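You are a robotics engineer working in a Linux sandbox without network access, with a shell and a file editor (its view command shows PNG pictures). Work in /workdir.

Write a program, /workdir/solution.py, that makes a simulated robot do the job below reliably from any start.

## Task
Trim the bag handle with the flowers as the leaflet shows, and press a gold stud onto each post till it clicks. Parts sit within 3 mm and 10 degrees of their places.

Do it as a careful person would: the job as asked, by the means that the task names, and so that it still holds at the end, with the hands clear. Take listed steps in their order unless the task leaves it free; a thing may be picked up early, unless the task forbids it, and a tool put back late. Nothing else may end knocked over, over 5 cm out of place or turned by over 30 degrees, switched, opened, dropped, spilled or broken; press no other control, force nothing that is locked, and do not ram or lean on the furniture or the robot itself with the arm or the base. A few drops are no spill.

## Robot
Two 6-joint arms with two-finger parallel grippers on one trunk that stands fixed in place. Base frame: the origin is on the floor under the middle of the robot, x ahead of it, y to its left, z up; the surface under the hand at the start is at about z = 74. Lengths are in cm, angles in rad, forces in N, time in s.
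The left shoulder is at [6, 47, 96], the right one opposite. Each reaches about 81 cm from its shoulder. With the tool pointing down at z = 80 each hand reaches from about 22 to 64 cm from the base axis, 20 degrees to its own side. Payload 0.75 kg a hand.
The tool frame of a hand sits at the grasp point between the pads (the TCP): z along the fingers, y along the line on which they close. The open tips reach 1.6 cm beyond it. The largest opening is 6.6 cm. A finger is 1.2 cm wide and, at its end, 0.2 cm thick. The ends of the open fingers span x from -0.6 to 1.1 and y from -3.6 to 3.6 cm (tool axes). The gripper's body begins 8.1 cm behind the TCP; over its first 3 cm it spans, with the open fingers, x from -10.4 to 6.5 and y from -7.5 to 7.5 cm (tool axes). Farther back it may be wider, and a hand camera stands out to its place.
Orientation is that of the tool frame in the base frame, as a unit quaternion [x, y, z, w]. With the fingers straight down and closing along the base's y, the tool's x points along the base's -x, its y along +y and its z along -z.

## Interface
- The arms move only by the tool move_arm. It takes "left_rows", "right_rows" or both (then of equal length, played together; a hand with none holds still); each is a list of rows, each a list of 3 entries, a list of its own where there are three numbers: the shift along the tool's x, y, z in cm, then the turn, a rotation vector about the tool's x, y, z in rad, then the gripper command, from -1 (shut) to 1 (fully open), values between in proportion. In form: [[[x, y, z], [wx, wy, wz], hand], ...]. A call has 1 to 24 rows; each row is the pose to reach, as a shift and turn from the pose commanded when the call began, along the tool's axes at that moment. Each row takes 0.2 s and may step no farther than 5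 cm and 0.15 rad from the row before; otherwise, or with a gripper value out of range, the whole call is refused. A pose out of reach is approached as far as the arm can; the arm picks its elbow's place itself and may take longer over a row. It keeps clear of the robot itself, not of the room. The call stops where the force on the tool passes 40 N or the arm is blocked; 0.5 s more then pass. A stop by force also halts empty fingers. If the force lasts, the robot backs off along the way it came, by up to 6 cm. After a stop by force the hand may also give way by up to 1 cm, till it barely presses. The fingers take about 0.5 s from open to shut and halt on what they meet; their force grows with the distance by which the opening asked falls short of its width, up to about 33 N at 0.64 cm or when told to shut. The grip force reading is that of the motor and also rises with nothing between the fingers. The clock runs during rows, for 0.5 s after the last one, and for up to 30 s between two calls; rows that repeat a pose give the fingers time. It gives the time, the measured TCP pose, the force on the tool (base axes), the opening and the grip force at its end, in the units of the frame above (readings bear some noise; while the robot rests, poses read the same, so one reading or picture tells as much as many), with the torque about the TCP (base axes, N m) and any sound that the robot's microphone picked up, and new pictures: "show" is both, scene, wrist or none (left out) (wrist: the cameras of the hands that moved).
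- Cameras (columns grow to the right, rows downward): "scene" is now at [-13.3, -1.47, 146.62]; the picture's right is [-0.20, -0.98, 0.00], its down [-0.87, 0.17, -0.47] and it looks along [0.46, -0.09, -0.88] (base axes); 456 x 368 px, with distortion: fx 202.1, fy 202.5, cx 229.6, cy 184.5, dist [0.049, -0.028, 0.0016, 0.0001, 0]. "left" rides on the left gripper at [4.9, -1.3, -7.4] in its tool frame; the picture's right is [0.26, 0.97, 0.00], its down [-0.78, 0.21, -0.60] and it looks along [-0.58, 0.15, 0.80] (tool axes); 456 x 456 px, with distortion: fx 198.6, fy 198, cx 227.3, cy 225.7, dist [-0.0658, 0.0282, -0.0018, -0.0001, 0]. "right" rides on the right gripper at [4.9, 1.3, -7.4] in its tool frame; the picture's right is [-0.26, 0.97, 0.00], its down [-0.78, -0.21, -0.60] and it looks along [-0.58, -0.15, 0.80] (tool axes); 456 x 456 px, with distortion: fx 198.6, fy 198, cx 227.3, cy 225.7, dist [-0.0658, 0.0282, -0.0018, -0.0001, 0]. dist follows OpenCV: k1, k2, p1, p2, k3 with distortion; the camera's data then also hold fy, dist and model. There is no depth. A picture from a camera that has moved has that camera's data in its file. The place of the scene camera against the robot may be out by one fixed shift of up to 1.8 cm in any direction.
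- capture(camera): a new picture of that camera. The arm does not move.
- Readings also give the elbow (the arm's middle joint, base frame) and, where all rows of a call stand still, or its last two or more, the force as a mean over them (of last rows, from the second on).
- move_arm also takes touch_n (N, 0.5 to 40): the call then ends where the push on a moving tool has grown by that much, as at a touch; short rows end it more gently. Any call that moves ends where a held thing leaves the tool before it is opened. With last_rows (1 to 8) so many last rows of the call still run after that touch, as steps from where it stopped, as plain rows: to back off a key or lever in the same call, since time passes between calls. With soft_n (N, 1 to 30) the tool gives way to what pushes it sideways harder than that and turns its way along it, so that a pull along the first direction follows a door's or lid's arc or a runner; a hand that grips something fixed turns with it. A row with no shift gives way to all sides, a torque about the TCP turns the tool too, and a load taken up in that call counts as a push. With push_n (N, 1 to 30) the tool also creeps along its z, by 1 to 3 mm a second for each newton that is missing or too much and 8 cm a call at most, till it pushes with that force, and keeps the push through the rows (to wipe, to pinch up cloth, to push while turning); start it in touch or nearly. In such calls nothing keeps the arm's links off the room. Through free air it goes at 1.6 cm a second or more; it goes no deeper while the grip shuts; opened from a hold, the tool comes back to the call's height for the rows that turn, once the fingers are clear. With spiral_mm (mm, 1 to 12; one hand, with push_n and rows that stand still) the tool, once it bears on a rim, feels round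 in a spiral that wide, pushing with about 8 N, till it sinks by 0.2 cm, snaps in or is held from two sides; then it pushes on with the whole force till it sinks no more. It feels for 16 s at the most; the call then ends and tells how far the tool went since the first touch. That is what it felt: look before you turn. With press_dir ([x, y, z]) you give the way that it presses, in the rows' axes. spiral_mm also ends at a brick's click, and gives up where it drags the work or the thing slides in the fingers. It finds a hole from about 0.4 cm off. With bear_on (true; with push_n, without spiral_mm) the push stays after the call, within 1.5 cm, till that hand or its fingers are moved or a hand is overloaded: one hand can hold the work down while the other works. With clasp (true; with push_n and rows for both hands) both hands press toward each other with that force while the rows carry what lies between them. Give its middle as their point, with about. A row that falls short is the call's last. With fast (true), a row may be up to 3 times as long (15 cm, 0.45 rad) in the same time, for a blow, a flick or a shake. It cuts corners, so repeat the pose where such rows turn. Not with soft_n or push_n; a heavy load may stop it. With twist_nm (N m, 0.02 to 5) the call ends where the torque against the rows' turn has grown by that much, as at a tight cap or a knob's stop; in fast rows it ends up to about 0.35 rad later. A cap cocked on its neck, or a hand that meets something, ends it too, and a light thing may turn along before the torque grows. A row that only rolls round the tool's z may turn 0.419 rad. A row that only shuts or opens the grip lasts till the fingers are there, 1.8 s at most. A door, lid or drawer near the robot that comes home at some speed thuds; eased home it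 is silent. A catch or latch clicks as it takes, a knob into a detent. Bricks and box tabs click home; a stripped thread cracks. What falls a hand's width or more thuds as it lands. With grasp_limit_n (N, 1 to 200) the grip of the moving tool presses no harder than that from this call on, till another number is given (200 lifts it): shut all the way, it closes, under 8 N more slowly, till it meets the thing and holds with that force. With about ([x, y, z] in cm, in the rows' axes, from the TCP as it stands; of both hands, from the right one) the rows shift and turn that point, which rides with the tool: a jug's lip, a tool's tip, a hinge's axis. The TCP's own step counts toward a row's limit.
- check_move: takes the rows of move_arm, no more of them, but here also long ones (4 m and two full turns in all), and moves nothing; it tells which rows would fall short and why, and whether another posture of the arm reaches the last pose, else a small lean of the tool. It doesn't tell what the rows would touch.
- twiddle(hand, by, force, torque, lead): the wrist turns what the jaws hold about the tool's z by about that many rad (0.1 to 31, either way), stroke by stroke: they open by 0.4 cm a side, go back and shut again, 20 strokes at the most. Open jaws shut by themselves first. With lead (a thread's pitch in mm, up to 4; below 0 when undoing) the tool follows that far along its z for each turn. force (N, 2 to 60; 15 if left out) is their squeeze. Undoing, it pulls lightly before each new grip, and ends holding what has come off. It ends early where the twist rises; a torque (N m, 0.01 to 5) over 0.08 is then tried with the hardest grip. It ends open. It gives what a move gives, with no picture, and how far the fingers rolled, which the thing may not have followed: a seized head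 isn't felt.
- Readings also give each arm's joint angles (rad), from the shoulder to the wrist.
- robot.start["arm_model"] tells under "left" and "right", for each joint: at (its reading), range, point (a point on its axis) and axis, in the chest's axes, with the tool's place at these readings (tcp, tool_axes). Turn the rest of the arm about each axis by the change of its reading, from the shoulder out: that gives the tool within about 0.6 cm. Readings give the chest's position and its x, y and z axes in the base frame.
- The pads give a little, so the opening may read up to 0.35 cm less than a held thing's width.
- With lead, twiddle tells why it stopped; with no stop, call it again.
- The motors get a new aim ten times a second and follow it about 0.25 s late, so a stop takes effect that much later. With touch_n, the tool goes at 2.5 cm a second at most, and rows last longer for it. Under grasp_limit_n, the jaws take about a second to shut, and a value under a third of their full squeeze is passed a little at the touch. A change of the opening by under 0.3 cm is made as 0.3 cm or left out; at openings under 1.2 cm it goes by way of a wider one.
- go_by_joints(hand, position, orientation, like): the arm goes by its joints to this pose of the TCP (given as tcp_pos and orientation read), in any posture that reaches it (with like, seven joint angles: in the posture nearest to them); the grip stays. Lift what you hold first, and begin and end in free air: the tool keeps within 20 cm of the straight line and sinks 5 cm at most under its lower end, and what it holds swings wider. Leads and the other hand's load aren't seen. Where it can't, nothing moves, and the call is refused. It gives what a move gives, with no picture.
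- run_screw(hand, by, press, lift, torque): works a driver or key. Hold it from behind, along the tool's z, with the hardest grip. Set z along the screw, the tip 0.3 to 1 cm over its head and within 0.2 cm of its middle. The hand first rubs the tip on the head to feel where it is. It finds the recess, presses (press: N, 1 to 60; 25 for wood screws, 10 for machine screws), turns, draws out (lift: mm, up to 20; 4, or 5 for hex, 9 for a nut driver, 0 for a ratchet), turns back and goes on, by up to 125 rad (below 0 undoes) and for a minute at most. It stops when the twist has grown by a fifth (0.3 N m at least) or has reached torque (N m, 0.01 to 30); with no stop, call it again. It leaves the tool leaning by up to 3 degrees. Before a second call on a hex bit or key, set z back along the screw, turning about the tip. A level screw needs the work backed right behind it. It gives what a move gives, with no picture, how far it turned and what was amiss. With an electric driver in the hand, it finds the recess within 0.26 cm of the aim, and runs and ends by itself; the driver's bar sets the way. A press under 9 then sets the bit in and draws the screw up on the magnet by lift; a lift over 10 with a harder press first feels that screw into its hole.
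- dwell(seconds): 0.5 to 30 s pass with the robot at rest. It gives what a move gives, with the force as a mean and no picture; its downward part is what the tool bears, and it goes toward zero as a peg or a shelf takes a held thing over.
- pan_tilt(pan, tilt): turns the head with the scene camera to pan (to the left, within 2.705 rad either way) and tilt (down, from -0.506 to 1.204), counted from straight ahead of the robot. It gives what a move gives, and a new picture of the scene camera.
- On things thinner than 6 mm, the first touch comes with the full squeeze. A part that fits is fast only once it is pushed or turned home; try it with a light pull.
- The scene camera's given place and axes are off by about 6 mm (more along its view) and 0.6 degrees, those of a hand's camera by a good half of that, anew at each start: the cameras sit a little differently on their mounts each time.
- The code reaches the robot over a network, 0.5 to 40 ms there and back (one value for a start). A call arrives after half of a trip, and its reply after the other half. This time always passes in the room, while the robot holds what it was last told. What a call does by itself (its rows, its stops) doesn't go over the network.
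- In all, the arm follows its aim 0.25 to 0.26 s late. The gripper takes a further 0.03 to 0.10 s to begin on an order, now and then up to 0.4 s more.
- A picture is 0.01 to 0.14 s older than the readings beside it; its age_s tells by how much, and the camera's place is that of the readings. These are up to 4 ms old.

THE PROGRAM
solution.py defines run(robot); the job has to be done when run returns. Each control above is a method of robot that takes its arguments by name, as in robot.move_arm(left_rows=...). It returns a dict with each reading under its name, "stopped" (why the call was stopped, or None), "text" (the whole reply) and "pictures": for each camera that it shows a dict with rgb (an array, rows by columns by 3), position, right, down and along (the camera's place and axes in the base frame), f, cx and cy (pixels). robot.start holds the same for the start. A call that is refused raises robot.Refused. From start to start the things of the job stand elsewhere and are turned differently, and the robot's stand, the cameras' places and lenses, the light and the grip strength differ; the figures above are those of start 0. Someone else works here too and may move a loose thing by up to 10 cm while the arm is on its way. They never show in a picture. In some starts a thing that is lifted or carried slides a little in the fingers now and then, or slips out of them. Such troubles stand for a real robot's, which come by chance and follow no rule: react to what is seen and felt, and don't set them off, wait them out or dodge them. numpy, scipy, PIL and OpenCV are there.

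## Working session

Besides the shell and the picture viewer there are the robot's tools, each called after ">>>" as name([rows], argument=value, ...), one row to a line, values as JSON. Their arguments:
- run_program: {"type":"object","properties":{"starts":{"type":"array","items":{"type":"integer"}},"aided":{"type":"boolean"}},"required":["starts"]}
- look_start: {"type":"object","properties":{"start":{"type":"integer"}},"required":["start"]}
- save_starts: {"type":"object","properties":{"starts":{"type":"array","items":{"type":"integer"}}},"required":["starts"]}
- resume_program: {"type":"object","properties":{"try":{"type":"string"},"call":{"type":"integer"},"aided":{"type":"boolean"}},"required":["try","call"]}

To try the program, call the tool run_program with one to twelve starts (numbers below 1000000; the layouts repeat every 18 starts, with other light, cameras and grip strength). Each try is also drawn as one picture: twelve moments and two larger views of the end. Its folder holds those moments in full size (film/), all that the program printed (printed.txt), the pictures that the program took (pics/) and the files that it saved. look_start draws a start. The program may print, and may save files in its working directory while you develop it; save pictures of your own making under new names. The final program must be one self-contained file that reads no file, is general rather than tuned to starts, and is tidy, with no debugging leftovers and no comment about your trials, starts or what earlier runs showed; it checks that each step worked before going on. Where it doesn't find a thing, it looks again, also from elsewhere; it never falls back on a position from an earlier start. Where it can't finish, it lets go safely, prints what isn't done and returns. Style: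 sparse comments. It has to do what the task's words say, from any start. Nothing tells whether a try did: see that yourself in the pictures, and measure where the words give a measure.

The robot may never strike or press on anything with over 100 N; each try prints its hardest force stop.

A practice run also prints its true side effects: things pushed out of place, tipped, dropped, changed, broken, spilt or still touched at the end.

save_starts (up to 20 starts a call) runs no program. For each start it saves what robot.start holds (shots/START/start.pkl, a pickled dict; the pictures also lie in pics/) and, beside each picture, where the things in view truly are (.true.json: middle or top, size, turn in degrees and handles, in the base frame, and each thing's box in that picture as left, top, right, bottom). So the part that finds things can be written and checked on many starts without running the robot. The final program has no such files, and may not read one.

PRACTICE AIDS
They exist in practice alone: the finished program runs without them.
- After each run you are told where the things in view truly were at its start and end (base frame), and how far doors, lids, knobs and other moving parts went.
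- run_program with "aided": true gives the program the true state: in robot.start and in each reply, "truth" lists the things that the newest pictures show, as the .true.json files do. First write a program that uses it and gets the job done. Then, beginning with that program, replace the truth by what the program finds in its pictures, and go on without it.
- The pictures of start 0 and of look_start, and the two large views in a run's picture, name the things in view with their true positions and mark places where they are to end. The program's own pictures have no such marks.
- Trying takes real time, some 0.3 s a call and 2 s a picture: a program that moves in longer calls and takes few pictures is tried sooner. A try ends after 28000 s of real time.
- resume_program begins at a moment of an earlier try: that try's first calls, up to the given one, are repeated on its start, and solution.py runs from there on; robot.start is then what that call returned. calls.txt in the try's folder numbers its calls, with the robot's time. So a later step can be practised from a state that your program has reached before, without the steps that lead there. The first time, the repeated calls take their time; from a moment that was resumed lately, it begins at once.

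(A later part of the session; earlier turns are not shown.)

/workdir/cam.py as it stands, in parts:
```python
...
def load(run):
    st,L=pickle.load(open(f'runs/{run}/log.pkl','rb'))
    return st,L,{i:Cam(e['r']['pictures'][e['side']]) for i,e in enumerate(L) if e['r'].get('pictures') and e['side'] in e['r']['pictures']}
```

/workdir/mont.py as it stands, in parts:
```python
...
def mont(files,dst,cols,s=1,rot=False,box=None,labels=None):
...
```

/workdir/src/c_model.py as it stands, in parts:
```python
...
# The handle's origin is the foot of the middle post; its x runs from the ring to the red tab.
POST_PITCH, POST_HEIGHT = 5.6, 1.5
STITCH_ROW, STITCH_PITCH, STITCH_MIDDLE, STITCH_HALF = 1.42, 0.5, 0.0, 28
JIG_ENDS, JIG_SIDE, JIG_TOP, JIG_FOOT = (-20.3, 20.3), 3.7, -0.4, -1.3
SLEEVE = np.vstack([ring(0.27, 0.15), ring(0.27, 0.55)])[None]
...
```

```bash
cd /workdir && cat kin.py base.py lib.py mont.py cam.py && cat solution.py
```

```text
import numpy as np
from scipy.spatial.transform import Rotation as Rot
J=[0,1,3,4,5,6]
def rot(v): return Rot.from_rotvec(v).as_matrix()
def rvec(R): return Rot.from_matrix(R).as_rotvec()
class Kin:
    def __init__(s,start,side):
        m=start['arm_model'][side]; c=np.array([0,0,96.])
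        s.at=np.array(m['at'])[J]; s.pt=np.array(m['point'])[J]+c
        s.ax=np.array(m['axis'])[J]; s.ax/=np.linalg.norm(s.ax,axis=1)[:,None]
        s.rng=np.array(m['range'])[J]
        s.p0=np.array(m['tcp'])+c; s.R0=Rot.from_matrix(np.array(m['tool_axes']).T).as_matrix()
    def fk(s,q,jac=False):
        R=np.eye(3); t=np.zeros(3); P=[];A=[]
        for i in range(6):
            P.append(R@s.pt[i]+t); A.append(R@s.ax[i])
            Ri=rot(s.ax[i]*(q[i]-s.at[i])); t=t+R@(s.pt[i]-Ri@s.pt[i]); R=R@Ri
        p=R@s.p0+t; Rt=R@s.R0
        if jac:
            A=np.array(A);P=np.array(P)
            return p,Rt,np.vstack([np.cross(A,p-P).T,A.T])
        return p,Rt
    def ik(s,p,R,q):
        q=np.array(q,float)
        for _ in range(50):
            a,B,Jm=s.fk(q,True); e=np.r_[p-a,20*rvec(R@B.T)]
            if np.linalg.norm(e)<1e-4: break
            Jm=Jm*np.r_[1,1,1,20,20,20][:,None]
            d=np.linalg.solve(Jm.T@Jm+1e-2*np.eye(6),Jm.T@e); q+=d*min(1,0.3/np.abs(d).max())
        return q,np.linalg.norm(e)
import numpy as np, pickle
from scipy.spatial.transform import Rotation as Rot
np.set_printoptions(precision=3,suppress=True,linewidth=160)
J=[0,1,3,4,5,6]
def rot(v): return Rot.from_rotvec(v).as_matrix()
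def rvec(R): return Rot.from_matrix(R).as_rotvec()
class Kin:
    def __init__(s,start,side):
        m=start['arm_model'][side]; c=np.array([0,0,96.])
        s.at=np.array(m['at'])[J]; s.pt=np.array(m['point'])[J]+c
        s.ax=np.array(m['axis'])[J]; s.ax/=np.linalg.norm(s.ax,axis=1)[:,None]
        s.rng=np.array(m['range'])[J]
        s.p0=np.array(m['tcp'])+c; s.R0=Rot.from_matrix(np.array(m['tool_axes']).T).as_matrix()
    def fk(s,q,jac=False):
        R=np.eye(3); t=np.zeros(3); P=[];A=[]
        for i in range(6):
            P.append(R@s.pt[i]+t); A.append(R@s.ax[i])
            Ri=rot(s.ax[i]*(q[i]-s.at[i])); t=t+R@(s.pt[i]-Ri@s.pt[i]); R=R@Ri
        p=R@s.p0+t; Rt=R@s.R0
        if jac:
            A=np.array(A);P=np.array(P)
            return p,Rt,np.vstack([np.cross(A,p-P).T,A.T])
        return p,Rt
    def ik(s,p,R,q):
        q=np.array(q,float)
        for _ in range(50):
            a,B,Jm=s.fk(q,True); e=np.r_[p-a,20*rvec(R@B.T)]
            if np.linalg.norm(e)<1e-4: break
            Jm=Jm*np.r_[1,1,1,20,20,20][:,None]
            d=np.linalg.solve(Jm.T@Jm+1e-2*np.eye(6),Jm.T@e); q+=d*min(1,0.3/np.abs(d).max())
        return q,np.linalg.norm(e)

DOWN=np.diag([-1.,1,-1])
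LOG=[]
def pose(yaw,tilt):
    return rot([0,0,yaw])@rot([0,-tilt,0])@DOWN
class Arm:
    def __init__(s,robot,side):
        s.robot,s.side=robot,side; s.k=Kin(robot.start,side); s.r=robot.start
        s.p,s.R=s.k.p0.copy(),s.k.R0.copy(); s.q=s.k.at.copy(); s.g=1.
    def qm(s): return np.array(s.r[s.side+'_joint angles'])[J]
    def path(s,poses,g=None,tag='',**kw):
        g=s.g if g is None else g
        rows=[[list(s.R.T@(p-s.p)),list(rvec(s.R.T@R)),g] for p,R in poses]
        s.r=s.robot.move_arm(**{s.side+'_rows':rows},**kw)
        s.p,s.R=poses[-1]; s.g=g; s.q,e=s.k.ik(s.p,s.R,s.qm())
        LOG.append(dict(side=s.side,q=s.q,p=s.p,R=s.R,r=s.r,tag=tag))
        if 'reach' in s.r['text'] or s.r['stopped']: print('!!',s.r['stopped'],[l for l in s.r['text'].split('\n') if 'reach' in l])
        return s.r
    def move(s,p=None,R=None,g=None,step=3.,hold=0,**kw):
        p=s.p if p is None else np.array(p,float); R=s.R if R is None else R
        w=rvec(s.R.T@R); n=int(max(1,np.ceil(np.linalg.norm(p-s.p)/step),np.ceil(np.linalg.norm(w)/.13)))
        return s.path([(s.p+(p-s.p)*k/n,s.R@rot(w*k/n)) for k in list(range(1,n+1))+[n]*hold],g,**kw)
    def jq(s,qs,**kw):
        return s.path([s.k.fk(q) for q in qs],**kw)
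    def goto(s,p,R,tag=''):
        s.r=s.robot.go_by_joints(hand=s.side,position=list(map(float,p)),orientation=list(Rot.from_matrix(R).as_quat()))
        s.p,s.R=np.array(p,float),R; s.q,e=s.k.ik(s.p,s.R,s.qm())
        LOG.append(dict(side=s.side,q=s.q,p=s.p,R=s.R,r=s.r,tag=tag))
import glob, pickle, json
for _f in sorted(glob.glob('/workdir/src/*.py')): exec(compile(open(_f).read(),_f,'exec'))
from mont import mont
np.set_printoptions(precision=3,suppress=True,linewidth=170)
def draw(view,pts,s=5,pad=14,cols=None):
    pts=[np.atleast_2d(p) for p in pts]; a=np.vstack(pts); a=a[view.inside(a)]
    lo=np.maximum(a.min(0)-pad,0).astype(int); hi=np.minimum(a.max(0)+pad,view.size-1).astype(int)
    im=cv2.resize(np.clip(view.rgb[lo[1]:hi[1],lo[0]:hi[0],::-1]*1.2,0,255).astype(np.uint8),None,fx=s,fy=s,interpolation=cv2.INTER_CUBIC)
    for P,c in zip(pts,cols or [(0,255,0),(0,0,255),(255,255,0),(255,0,255)]):
        for p in P: cv2.circle(im,tuple(((p-lo+.5)*s*16-8).astype(int)),20,c,-1,cv2.LINE_AA,4)
    return im[::-1,::-1].copy()
import cv2, numpy as np
def mont(files,dst,cols,s=1,rot=False,box=None,labels=None):
    ims=[]
    for i,f in enumerate(files):
        im=cv2.imread(f) if isinstance(f,str) else f
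        if box: im=im[box[1]:box[3],box[0]:box[2]]
        if rot: im=im[::-1,::-1]
        im=cv2.resize(im,None,fx=s,fy=s,interpolation=cv2.INTER_CUBIC if s>=1 else cv2.INTER_AREA).copy()
        if labels: cv2.putText(im,str(labels[i]),(4,16),0,0.55,(0,255,255),2)
        ims.append(im)
    h=max(i.shape[0] for i in ims); w=max(i.shape[1] for i in ims)
    rows=(len(ims)+cols-1)//cols
    out=np.zeros((h*rows,w*cols,3),np.uint8)
    for i,im in enumerate(ims):
        out[i//cols*h:i//cols*h+im.shape[0],i%cols*w:i%cols*w+im.shape[1]]=im
    cv2.imwrite(dst,out)
from base import *
import cv2
class Cam:
    def __init__(s,p):
        s.rgb=p['rgb']; s.t=np.array(p['position'],float)
        s.R=Rot.from_matrix(np.array([p['right'],p['down'],p['along']]).T).as_matrix()
        s.f=np.array([p['f'],p.get('fy',p['f'])]); s.c=np.array([p['cx'],p['cy']]); s.d=np.array(p.get('dist',np.zeros(5)),float)
    def pc(s,X):
        x=X[...,0]/X[...,2];y=X[...,1]/X[...,2];r=x*x+y*y;k1,k2,p1,p2,k3=s.d
        g=1+r*(k1+r*(k2+r*k3))
        return np.stack([x*g+2*p1*x*y+p2*(r+2*x*x),y*g+p1*(r+2*y*y)+2*p2*x*y],-1)*s.f+s.c
    def proj(s,X): return s.pc((np.asarray(X)-s.t)@s.R)
    def ray(s,uv):
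        uv=np.asarray(uv,float);K=np.array([[s.f[0],0,s.c[0]],[0,s.f[1],s.c[1]],[0,0,1]])
        n=cv2.undistortPointsIter(uv.reshape(-1,1,2),K,s.d,None,None,(3,30,1e-9)).reshape(uv.shape)
        return np.concatenate([n,np.ones(n.shape[:-1]+(1,))],-1)@s.R.T
    def hit(s,uv,z):
        d=s.ray(uv); return s.t+d*((z-s.t[2])/d[...,2])[...,None]
    def rect(s,o,ex,ey,w,h,ppc):
        u,v=np.meshgrid((np.arange(int(w*ppc))+.5)/ppc-w/2,(np.arange(int(h*ppc))+.5)/ppc-h/2)
        uv=s.proj(np.array(o)+u[...,None]*np.array(ex)+v[...,None]*np.array(ey)).astype(np.float32)
        return cv2.remap(s.rgb,uv[...,0],uv[...,1],cv2.INTER_CUBIC)
def load(run):
    st,L=pickle.load(open(f'runs/{run}/log.pkl','rb'))
    return st,L,{i:Cam(e['r']['pictures'][e['side']]) for i,e in enumerate(L) if e['r'].get('pictures') and e['side'] in e['r']['pictures']}
import numpy as np, pickle
from scipy.spatial.transform import Rotation as Rot
np.set_printoptions(precision=3,suppress=True,linewidth=160)
J=[0,1,3,4,5,6]
def rot(v): return Rot.from_rotvec(v).as_matrix()
def rvec(R): return Rot.from_matrix(R).as_rotvec()
class Kin:
    def __init__(s,start,side):
        m=start['arm_model'][side]; c=np.array([0,0,96.])
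        s.at=np.array(m['at'])[J]; s.pt=np.array(m['point'])[J]+c
        s.ax=np.array(m['axis'])[J]; s.ax/=np.linalg.norm(s.ax,axis=1)[:,None]
        s.rng=np.array(m['range'])[J]
        s.p0=np.array(m['tcp'])+c; s.R0=Rot.from_matrix(np.array(m['tool_axes']).T).as_matrix()
    def fk(s,q,jac=False):
        R=np.eye(3); t=np.zeros(3); P=[];A=[]
        for i in range(6):
            P.append(R@s.pt[i]+t); A.append(R@s.ax[i])
            Ri=rot(s.ax[i]*(q[i]-s.at[i])); t=t+R@(s.pt[i]-Ri@s.pt[i]); R=R@Ri
        p=R@s.p0+t; Rt=R@s.R0
        if jac:
            A=np.array(A);P=np.array(P)
            return p,Rt,np.vstack([np.cross(A,p-P).T,A.T])
        return p,Rt
    def ik(s,p,R,q):
        q=np.array(q,float)
        for _ in range(50):
            a,B,Jm=s.fk(q,True); e=np.r_[p-a,20*rvec(R@B.T)]
            if np.linalg.norm(e)<1e-4: break
            Jm=Jm*np.r_[1,1,1,20,20,20][:,None]
            d=np.linalg.solve(Jm.T@Jm+1e-2*np.eye(6),Jm.T@e); q+=d*min(1,0.3/np.abs(d).max())
        return q,np.linalg.norm(e)

DOWN=np.diag([-1.,1,-1])
LOG=[]
def pose(yaw,tilt):
    return rot([0,0,yaw])@rot([0,-tilt,0])@DOWN
class Arm:
    def __init__(s,robot,side):
        s.robot,s.side=robot,side; s.k=Kin(robot.start,side); s.r=robot.start
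        s.p,s.R=s.k.p0.copy(),s.k.R0.copy(); s.q=s.k.at.copy(); s.g=1.
    def qm(s): return np.array(s.r[s.side+'_joint angles'])[J]
    def path(s,poses,g=None,tag='',**kw):
        g=s.g if g is None else g
        rows=[[list(s.R.T@(p-s.p)),list(rvec(s.R.T@R)),g] for p,R in poses]
        s.r=s.robot.move_arm(**{s.side+'_rows':rows},**kw)
        s.p,s.R=poses[-1]; s.g=g; s.q,e=s.k.ik(s.p,s.R,s.qm())
        LOG.append(dict(side=s.side,q=s.q,p=s.p,R=s.R,r=s.r,tag=tag))
        if 'reach' in s.r['text'] or s.r['stopped']: print('!!',s.r['stopped'],[l for l in s.r['text'].split('\n') if 'reach' in l])
        return s.r
    def move(s,p=None,R=None,g=None,step=3.,hold=0,**kw):
        p=s.p if p is None else np.array(p,float); R=s.R if R is None else R
        w=rvec(s.R.T@R); n=int(max(1,np.ceil(np.linalg.norm(p-s.p)/step),np.ceil(np.linalg.norm(w)/.13)))
        return s.path([(s.p+(p-s.p)*k/n,s.R@rot(w*k/n)) for k in list(range(1,n+1))+[n]*hold],g,**kw)
    def jq(s,qs,**kw):
        return s.path([s.k.fk(q) for q in qs],**kw)
    def goto(s,p,R,tag=''):
        s.r=s.robot.go_by_joints(hand=s.side,position=list(map(float,p)),orientation=list(Rot.from_matrix(R).as_quat()))
        s.p,s.R=np.array(p,float),R; s.q,e=s.k.ik(s.p,s.R,s.qm())
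        LOG.append(dict(side=s.side,q=s.q,p=s.p,R=s.R,r=s.r,tag=tag))
def run(robot):
    L,R=Arm(robot,'left'),Arm(robot,'right')
    L.move([30,38,104],DOWN)
    R.goto([45,-12,90],pose(.7,0.0))
    W=dict(show='wrist')
    R.move([54,-6,84],pose(.3,0.4),**W)
    R.move([57.5,-6,83],pose(.3,0.4),**W)
    R.move([58,-6,86],pose(.3,0.2),**W)
    R.move([58,-8,92],pose(.3,0.6),**W)
    for y,yaw,t in [(-9,.5,.3),(-3.5,.8,.5),(-3.5,.2,.7),(2,.8,.7),(-12,1.4,.5),(-12,0,0),(-18,0.9,0.2)]:
        R.move([50,y,83],pose(yaw,t)); R.move([50,y,80.5],**W); R.move([50,y,84])
    for p,yaw,t in [((42,-27,79.5),0,0),((40,-22,79.5),0.5,0.3),((34,-16,80),0.3,0.8),((39,-7,79),0.7,0.8),((26.5,-12,78.5),0,1.0),((29,-9,78.5),0.8,0.5)]:
        R.move(np.array(p)+[0,0,5],pose(yaw,t)); R.move(p,**W); R.move(np.array(p)+[0,0,6])
    R.move([30,-38,100],DOWN)
    L.goto([40,20,90],pose(-.7,0.0))
    for p,yaw,t in [((45,18,79.5),0,0),((38,23,79.5),0,0),((35,22,80),-.3,0.8),((32,6,80),-.5,0.9),((50,18,80),-.5,0.5),((50,13,80),-1.2,0.2),((50,20,80),0,0),((50,7.5,80.5),-.7,0.7),((48,7.5,80.5),-.7,0.3)]:
        L.move(np.array(p)+[0,0,5],pose(yaw,t)); L.move(p,**W); L.move(np.array(p)+[0,0,6])
    L.move([48,7.5,81],pose(-.7,.3),**W)
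    q0=L.q.copy()
    for i in range(1,16):
        L.jq([q0+i*0.002*np.array([1,0,1,1,1,1])],tag='fine',**W)
    for i in range(4):
        L.r=robot.dwell(seconds=2); L.r['pictures']=robot.capture(camera='left')['pictures']; LOG.append(dict(side='left',q=L.q,r=L.r,tag='dwell'))
    q0=L.q.copy()
    for i in range(1,12):
        L.jq([q0+i*0.002*np.array([0,0,0,0,-1,0])],tag='one',**W)
    pickle.dump((robot.start,LOG),open('log.pkl','wb'))
```

View /workdir/start0/pics/000_scene.png

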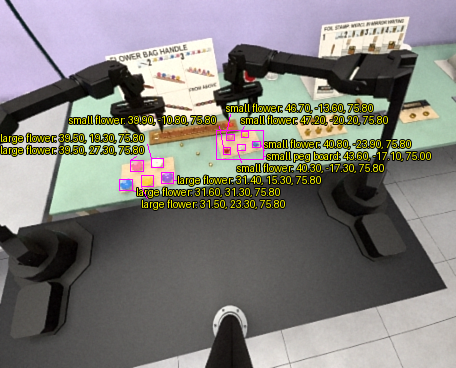

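```bash
cd /workdir && ls v | head -80 && ls shots/8 shots/8/pics && python3 -c "
import json
t=json.load(open('shots/8/pics/000_scene.true.json'))
print(json.dumps(t)[:3000])
"
```

```text
a.png
b.png
c.png
f5.png
f6.png
shots/8:
pics
start.pkl

shots/8/pics:
000_left.json
000_left.png
000_left.true.json
000_right.json
000_right.png
000_right.true.json
000_scene.json
000_scene.png
000_scene.true.json
{"time_s": 0.0, "things": [{"name": "large flower", "centre": [41.0, 17.0, 75.8], "size": [5.0, 4.6, 0.8], "yaw": -47.0, "tilt": 0, "foot_top_z": [75.4, 76.2], "box": [176, 136, 187, 146]}, {"name": "large flower", "centre": [33.6, 22.1, 75.8], "size": [5.0, 4.6, 0.8], "yaw": -98.0, "tilt": 0, "foot_top_z": [75.4, 76.2], "box": [163, 152, 174, 161]}, {"name": "large flower", "centre": [40.0, 9.1, 75.8], "size": [5.0, 4.6, 0.8], "yaw": -30.0, "tilt": 0, "foot_top_z": [75.4, 76.2], "box": [194, 138, 205, 148]}, {"name": "large flower", "centre": [31.5, 6.2, 75.8], "size": [5.0, 4.6, 0.8], "yaw": -64.0, "tilt": 0, "foot_top_z": [75.4, 76.2], "box": [201, 154, 212, 164]}, {"name": "large flower", "centre": [32.6, 14.2, 75.8], "size": [5.0, 4.6, 0.8], "yaw": -81.0, "tilt": 0, "foot_top_z": [75.4, 76.2], "box": [182, 153, 194, 163]}, {"name": "small flower", "centre": [32.3, -22.3, 75.8], "size": [3.3, 3.4, 0.7], "yaw": -84.0, "tilt": 0, "foot_top_z": [75.4, 76.1], "box": [269, 151, 278, 158]}, {"name": "small flower", "centre": [38.2, -26.8, 75.8], "size": [3.3, 3.4, 0.7], "yaw": -33.0, "tilt": 0, "foot_top_z": [75.4, 76.1], "box": [278, 140, 285, 147]}, {"name": "small flower", "centre": [33.5, -15.8, 75.8], "size": [3.3, 3.4, 0.7], "yaw": -101.0, "tilt": 0, "foot_top_z": [75.4, 76.1], "box": [254, 149, 262, 156]}, {"name": "small flower", "centre": [39.4, -20.3, 75.8], "size":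 [3.3, 3.4, 0.7], "yaw": -50.0, "tilt": 0, "foot_top_z": [75.4, 76.1], "box": [263, 138, 270, 144]}, {"name": "small flower", "centre": [31.0, -28.8, 75.8], "size": [3.3, 3.4, 0.7], "yaw": -67.0, "tilt": 0, "foot_top_z": [75.4, 76.1], "box": [285, 153, 292, 160]}, {"name": "press stud", "centre": [25.1, -12.3, 74.7], "size": [1.5, 1.5, 1.4], "yaw": 109.0, "tilt": 0, "foot_top_z": [74.0, 75.4]}, {"name": "press stud", "centre": [33.8, 39.2, 74.7], "size": [1.5, 1.5, 1.4], "yaw": 19.0, "tilt": 0, "foot_top_z": [74.0, 75.4]}, {"name": "press stud", "centre": [38.6, -7.6, 74.7], "size": [1.5, 1.5, 1.4], "yaw": -106.0, "tilt": 0, "foot_top_z": [74.0, 75.4]}, {"name": "press stud", "centre": [29.1, -9.4, 74.7], "size": [1.5, 1.5, 1.4], "yaw": -6.0, "tilt": 0, "foot_top_z": [74.0, 75.4]}, {"name": "large peg board", "centre": [36.5, 13.6, 75.0], "size": [21.6, 13.6, 2.0], "yaw": -98.0, "tilt": 0, "foot_top_z": [74.0, 76.0], "box": [162, 137, 216, 167]}, {"name": "bag handle", "centre": [49.5, 2.0, 75.9], "size": [37.5, 3.6, 1.9], "yaw": -90.0, "tilt": 0, "foot_top_z": [74.9, 76.8], "box": [175, 122, 256, 130]}]}
```

```bash
cd /workdir && python3 -c "
from lib import *
st,L=pickle.load(open('runs/006_start8/log.pkl','rb'))
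ims=[];lab=[]
for i,e in enumerate(L):
    if e['r'].get('pictures') and e['side'] in e['r']['pictures'] and e['tag']=='':
        ims.append(e['r']['pictures'][e['side']]['rgb'][...,::-1].copy()); lab.append(i)
print(lab)
mont(ims[:12],'v/a.png',4,1,True,None,lab[:12])
mont(ims[12:24],'v/b.png',4,1,True,None,lab[12:24])
"
```

```text
[2, 3, 4, 5, 7, 10, 13, 16, 19, 22, 25, 28, 31, 34, 37, 40, 43, 48, 51, 54, 57, 60, 63, 66, 69, 72, 74]
```

View /workdir/v/a.png

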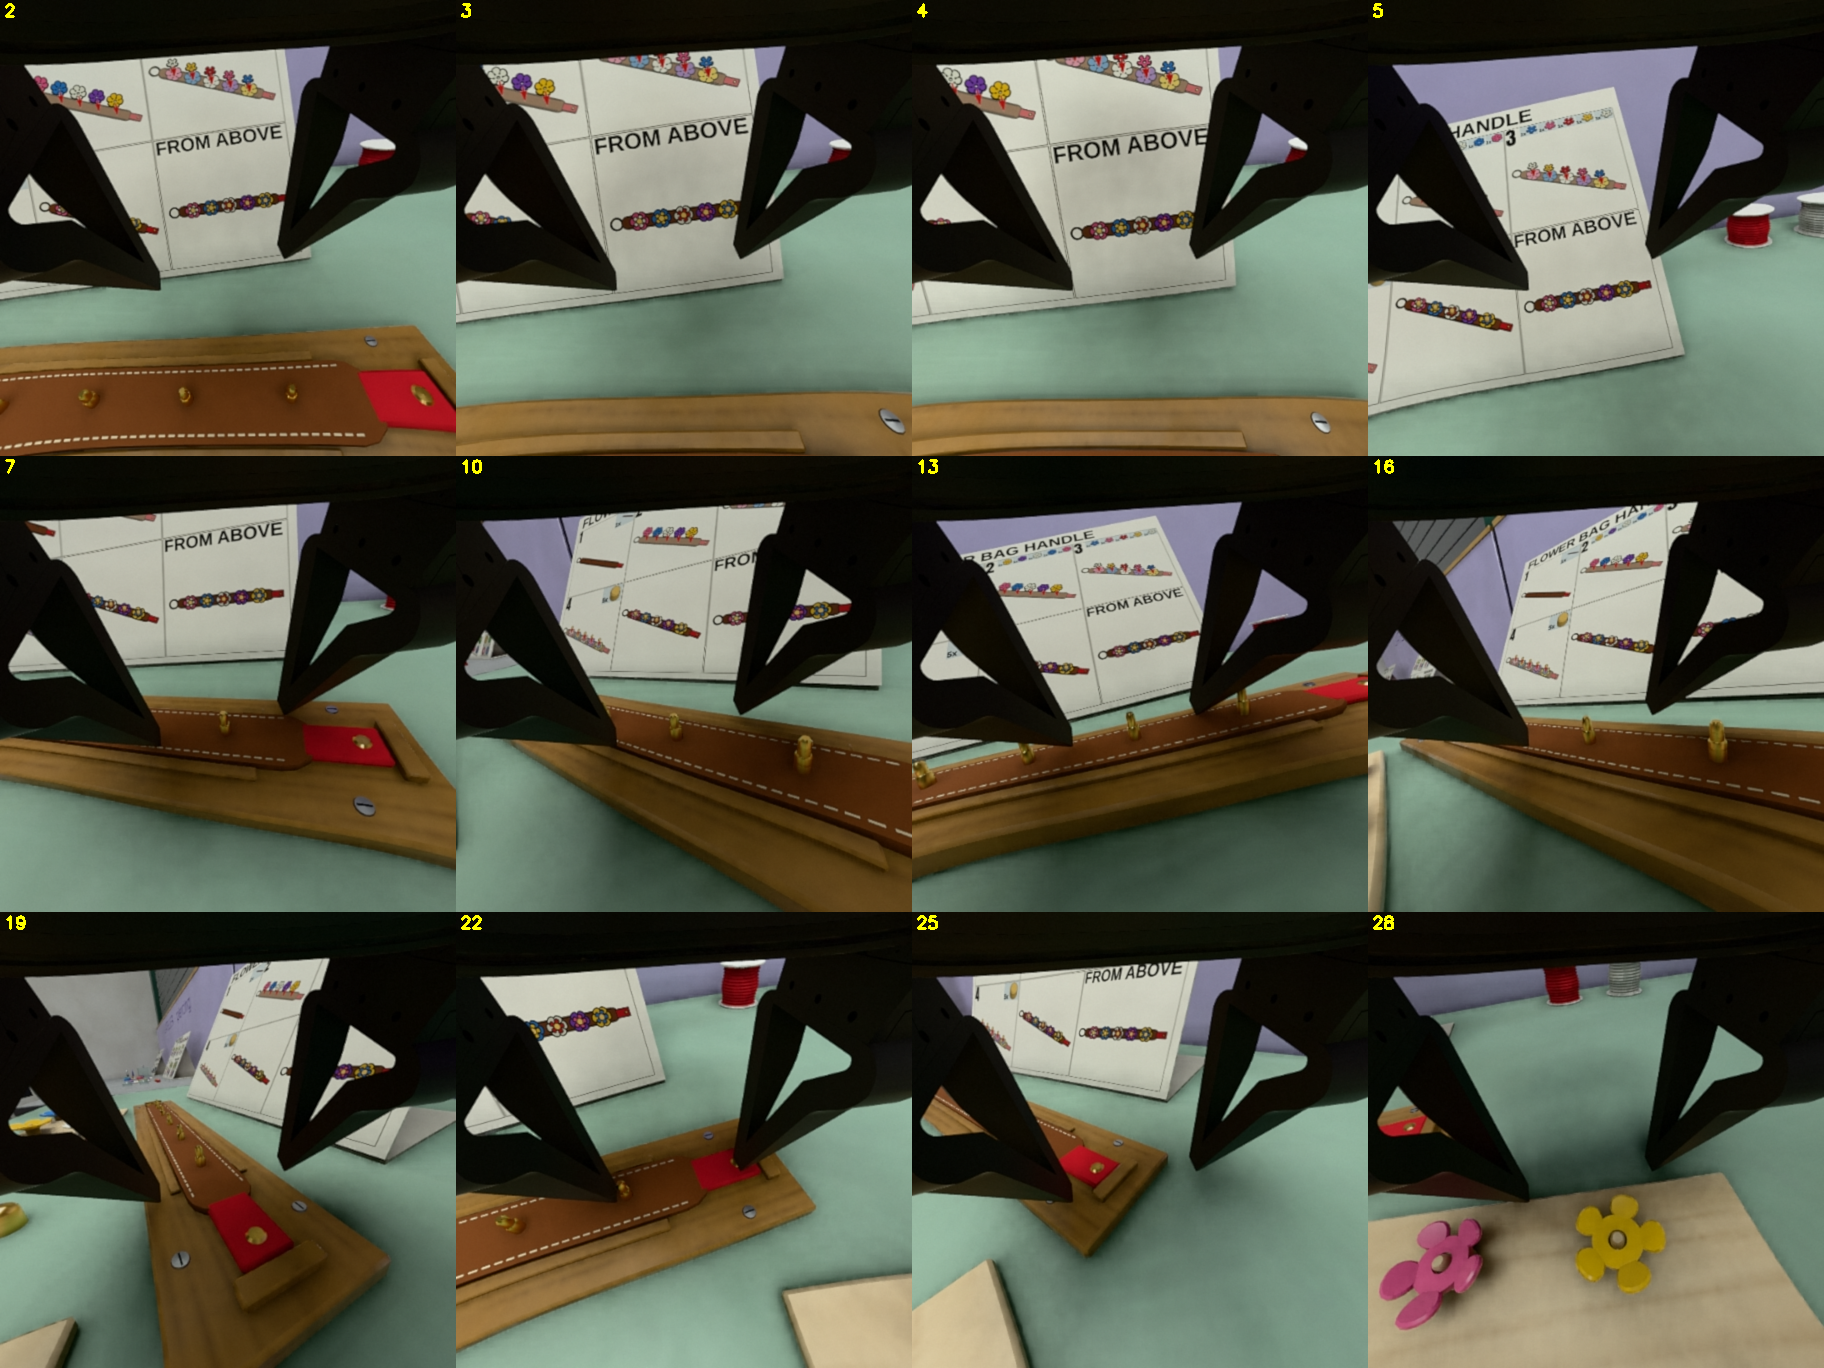

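View /workdir/v/b.png

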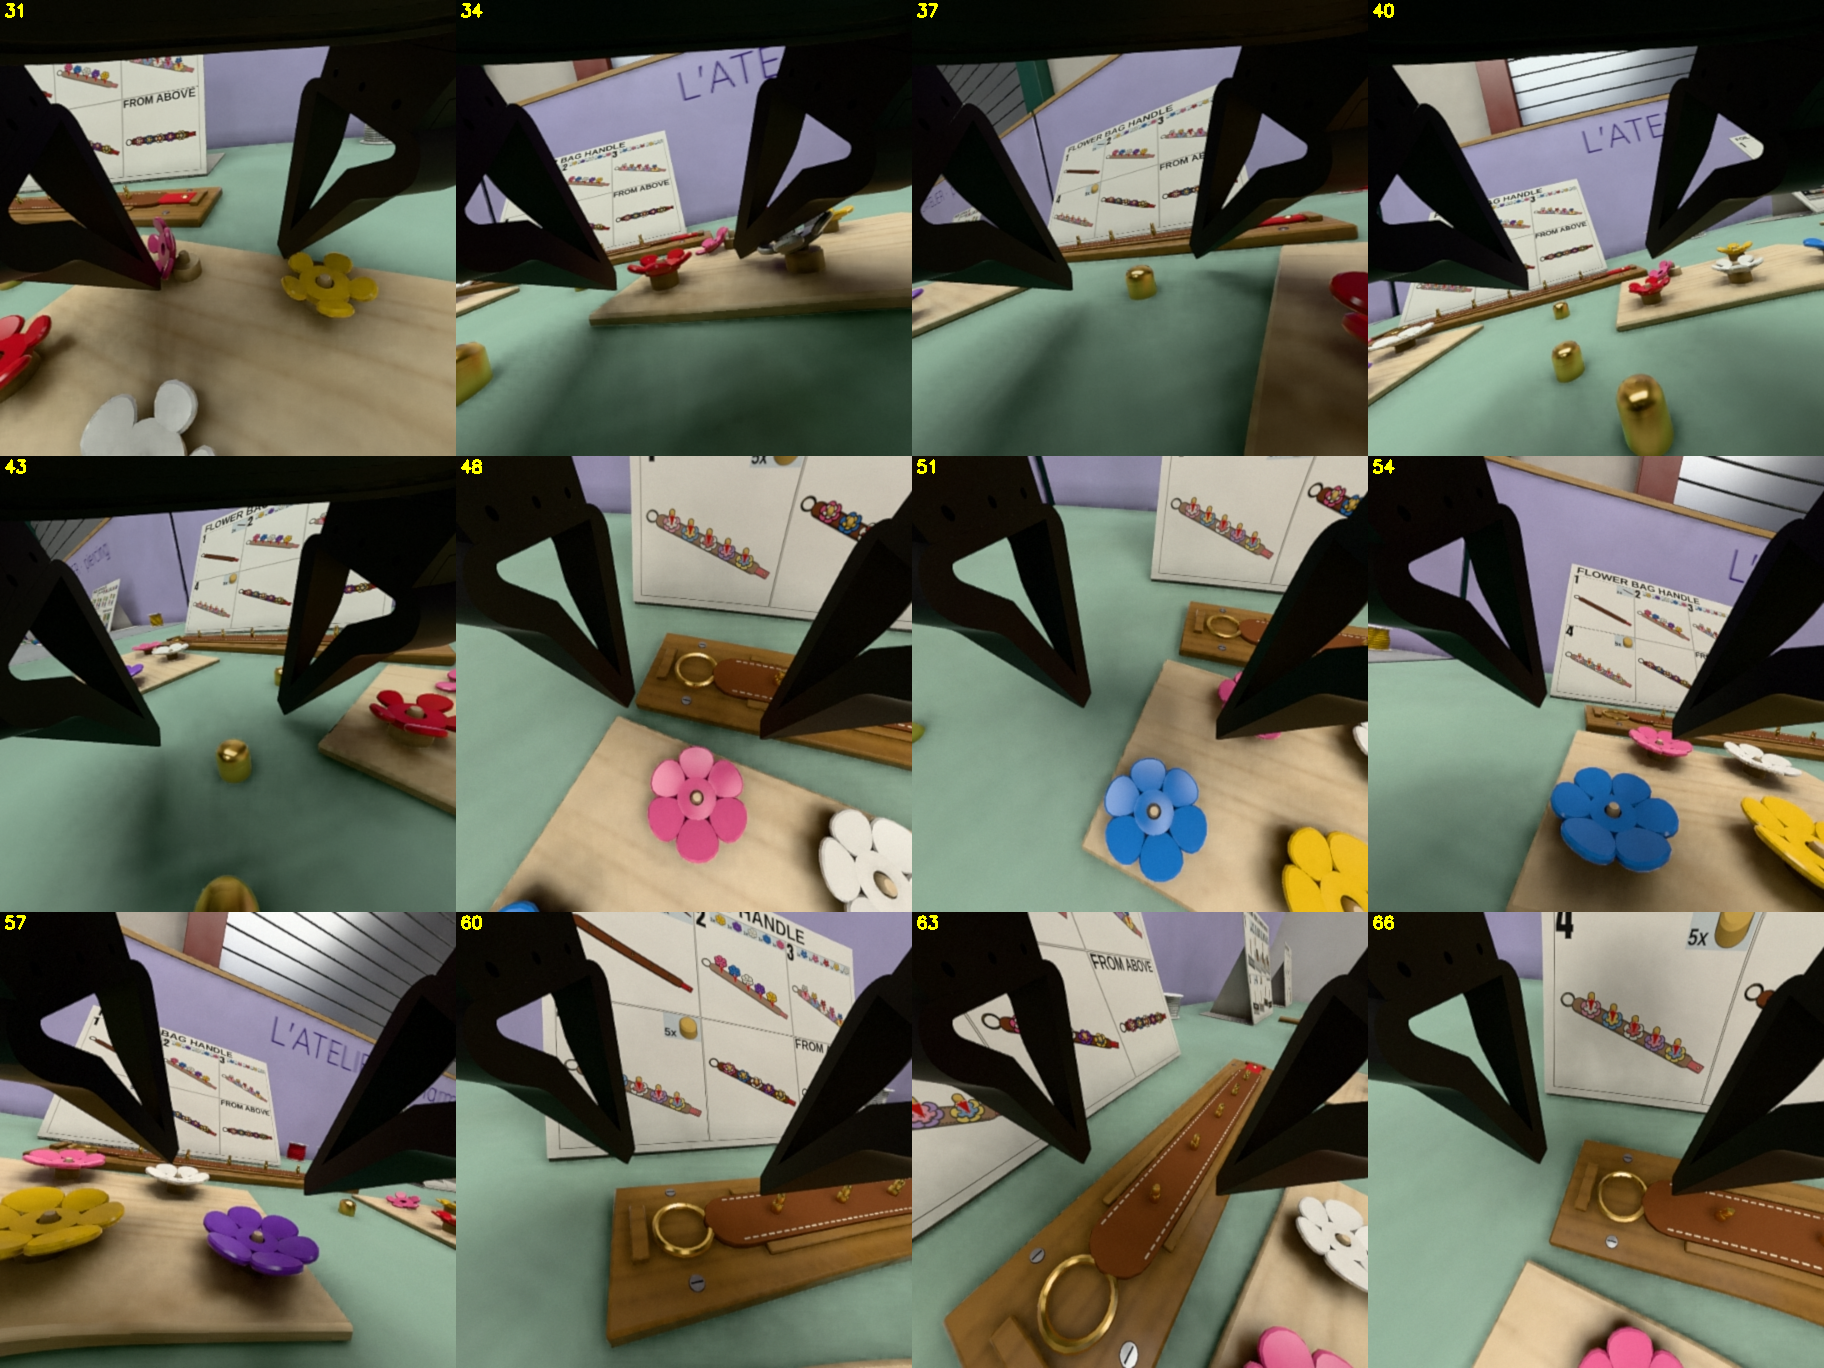

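```bash
cd /workdir && python3 - <<'E'
import re
s=open('src/c_model.py').read()
s=s.replace("POST_PITCH, POST_HEIGHT = 5.6, 1.5","POST_PITCH, POST_HEIGHT = 5.6, 1.4")
s=s.replace("= 1.42, 0.5, 0.0, 28","= 1.40, 0.5, 0.0, 28")
s=s.replace("(-20.3, 20.3), 3.7, -0.4, -1.3","(-20.45, 20.45), 3.77, -0.51, -1.32")
open('src/c_model.py','w').write(s)
E
cat fing3.py; python3 -c "
from lib import *
s=pickle.load(open('shots/8/start.pkl','rb'))
print(s.keys()); print(s['arm_model']['left']); print(s['pictures']['left'].keys())
for k in range(18):
    s=pickle.load(open(f'shots/{k}/start.pkl','rb')); print(k,s['left_tcp_pos'],s['right_tcp_pos'],s['head pan, tilt'],s['pictures']['scene']['position'],s['chest position'])
"
```

```text
from cam import *
from mont import *
import __main__; __main__.Cam=Cam
D=pickle.load(open('fing.pkl','rb'))
ims=[]
for idx,sy in [(10,1),(15,-1),(10,-1)]:
    c,k,side,o=D[idx]; c.t=c.t-(o.mean(0)-[.55,0,1.6])
    im=c.rect([1,3.3*sy,-1],[1,0,0],[0,0,1],6,6,80)[...,::-1]
    im=np.clip(255*(im/110.)**.7,0,255).astype(np.uint8)
    for x in range(-2,5):
        for z in range(-4,3): cv2.circle(im,(int((x-1+3)*80),int((z+1+3)*80)),2,(0,0,255) if x or z else (0,255,0),-1)
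    ims.append(im)
    c.t=c.t+(o.mean(0)-[.55,0,1.6])
mont(ims,'v/a.png',3)
P=[]
for c,k,side,o in D:
    t=c.t-(o.mean(0)-[.55,0,1.6]); row=[]
    for j,sy in enumerate((-1,1)):
        r=c.ray(k[j]); row.append(t+r*((3.3*sy-t[1])/r[:,1])[:,None])
    P.append(row if side=='left' else np.array(row)[::-1]*[1,-1,1])
print(np.median(P,0))
dict_keys(['stopped', 'text', 'time', 'left_tcp_pos', 'left_orientation', 'left_wrist_force', 'left_moment', 'left_opening', 'left_gripper_force', 'left_joint angles', 'left_elbow', 'right_tcp_pos', 'right_orientation', 'right_wrist_force', 'right_moment', 'right_opening', 'right_gripper_force', 'right_joint angles', 'right_elbow', 'chest position', 'chest axes', 'head pan, tilt', 'pictures', 'arm_model'])
{'at': [0.75189, 0.30107, 0.0, 1.4303, 0.00035, 1.42611, 0.747], 'range': [[-3.05433, 3.05433], [-1.81514, 1.22173], [0.0, 0.0], [0.03491, 3.10669], [-3.05433, 3.05433], [-1.8326, 2.19911], [-3.05433, 3.05433]], 'point': [[6.0, 47.0, -4.8], [6.0, 47.0, 0.0], [6.0, 47.0, 0.0], [16.65, 37.04, 26.88], [31.07, 23.55, 23.69], [38.28, 16.81, 22.09], [38.16, 16.92, 11.62]], 'axis': [[0.0, 0.0, -1.0], [0.6831, 0.7304, 0.0], [0.0, 0.0, 0.0], [0.6831, 0.7304, 0.0], [-0.721, 0.6743, 0.1599], [0.683, 0.7304, -0.0003], [0.0118, -0.0106, 0.9999]], 'slides': [False, False, False, False, False, False, False], 'tcp': [38.05, 17.02, 2.12], 'tool_axes': [[-0.9999, 0.0041, 0.0111], [0.0042, 0.9999, 0.0105], [-0.011, 0.0106, -0.9999]]}
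dict_keys(['position', 'right', 'down', 'along', 'f', 'cx', 'cy', 'fy', 'dist', 'model', 'age_s', 'rgb'])
0 [38.68, 15.52, 95.57] [38.83, -15.0, 95.59] [-0.195, 1.082] [-13.3   -1.47 146.62] [0.02, 0.0, 96.0]
1 [28.53, 4.18, 106.69] [44.12, -40.05, 106.9] [0.103, 0.84] [-11.29   0.98 148.69] [0.0, -0.01, 95.99]
2 [31.0, 16.92, 106.03] [27.85, -7.45, 105.27] [0.084, 0.805] [-11.04   0.81 149.03] [0.01, 0.01, 96.01]
3 [34.24, 24.01, 100.92] [34.53, -7.19, 103.05] [0.099, 0.956] [-12.14   0.87 147.65] [-0.01, 0.0, 96.01]
4 [32.97, 12.63, 99.67] [36.64, -20.0, 104.19] [-0.103, 0.981] [-12.33  -0.86 147.43] [-0.0, 0.01, 96.0]
5 [27.85, 7.7, 108.21] [37.42, -18.48, 100.69] [-0.042, 1.042] [-12.79  -0.32 146.93] [-0.0, -0.01, 96.0]
6 [33.89, 9.78, 99.97] [36.84, -19.58, 101.41] [-0.243, 0.984] [-12.57  -2.01 147.4 ] [0.0, -0.0, 95.99]
7 [33.4, 11.39, 101.05] [36.58, -20.02, 103.5] [-0.185, 1.103] [-13.46  -1.35 146.46] [0.01, 0.0, 96.0]
8 [38.05, 17.0, 98.12] [32.4, -14.0, 104.0] [-0.068, 1.147] [-13.75  -0.46 146.15] [-0.01, 0.01, 96.0]
9 [33.86, 24.46, 101.37] [34.16, -8.61, 101.29] [0.031, 1.018] [-12.6    0.26 147.12] [0.01, 0.01, 96.0]
10 [31.2, 16.62, 107.54] [32.65, -13.21, 100.41] [-0.079, 0.833] [-11.22  -0.75 148.75] [-0.01, -0.01, 96.0]
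11 [36.56, 20.25, 103.55] [34.99, -4.23, 99.88] [-0.009, 0.906] [-11.7   -0.08 148.09] [-0.01, 0.01, 96.0]
12 [35.97, 21.18, 104.67] [33.35, -11.36, 100.86] [0.077, 0.792] [-10.95   0.74 149.16] [0.01, -0.0, 96.0]
13 [44.89, 39.67, 106.43] [35.06, -2.38, 95.41] [0.311, 0.864] [-11.85   2.84 148.46] [0.01, 0.0, 95.98]
14 [40.4, 17.7, 95.53] [26.85, -10.63, 106.52] [0.147, 0.976] [-12.34   1.25 147.47] [0.02, 0.0, 96.01]
15 [38.8, 15.23, 98.05] [32.59, -13.54, 104.3] [-0.084, 0.948] [-12.06  -0.72 147.71] [-0.01, -0.01, 96.01]
16 [35.38, 22.17, 100.02] [33.4, -11.27, 98.97] [-0.054, 0.974] [-12.26  -0.46 147.48] [-0.0, 0.0, 96.01]
17 [39.72, 28.41, 105.14] [28.34, -5.28, 106.01] [0.12, 0.843] [-11.33   1.13 148.66] [0.01, -0.01, 96.0]
```

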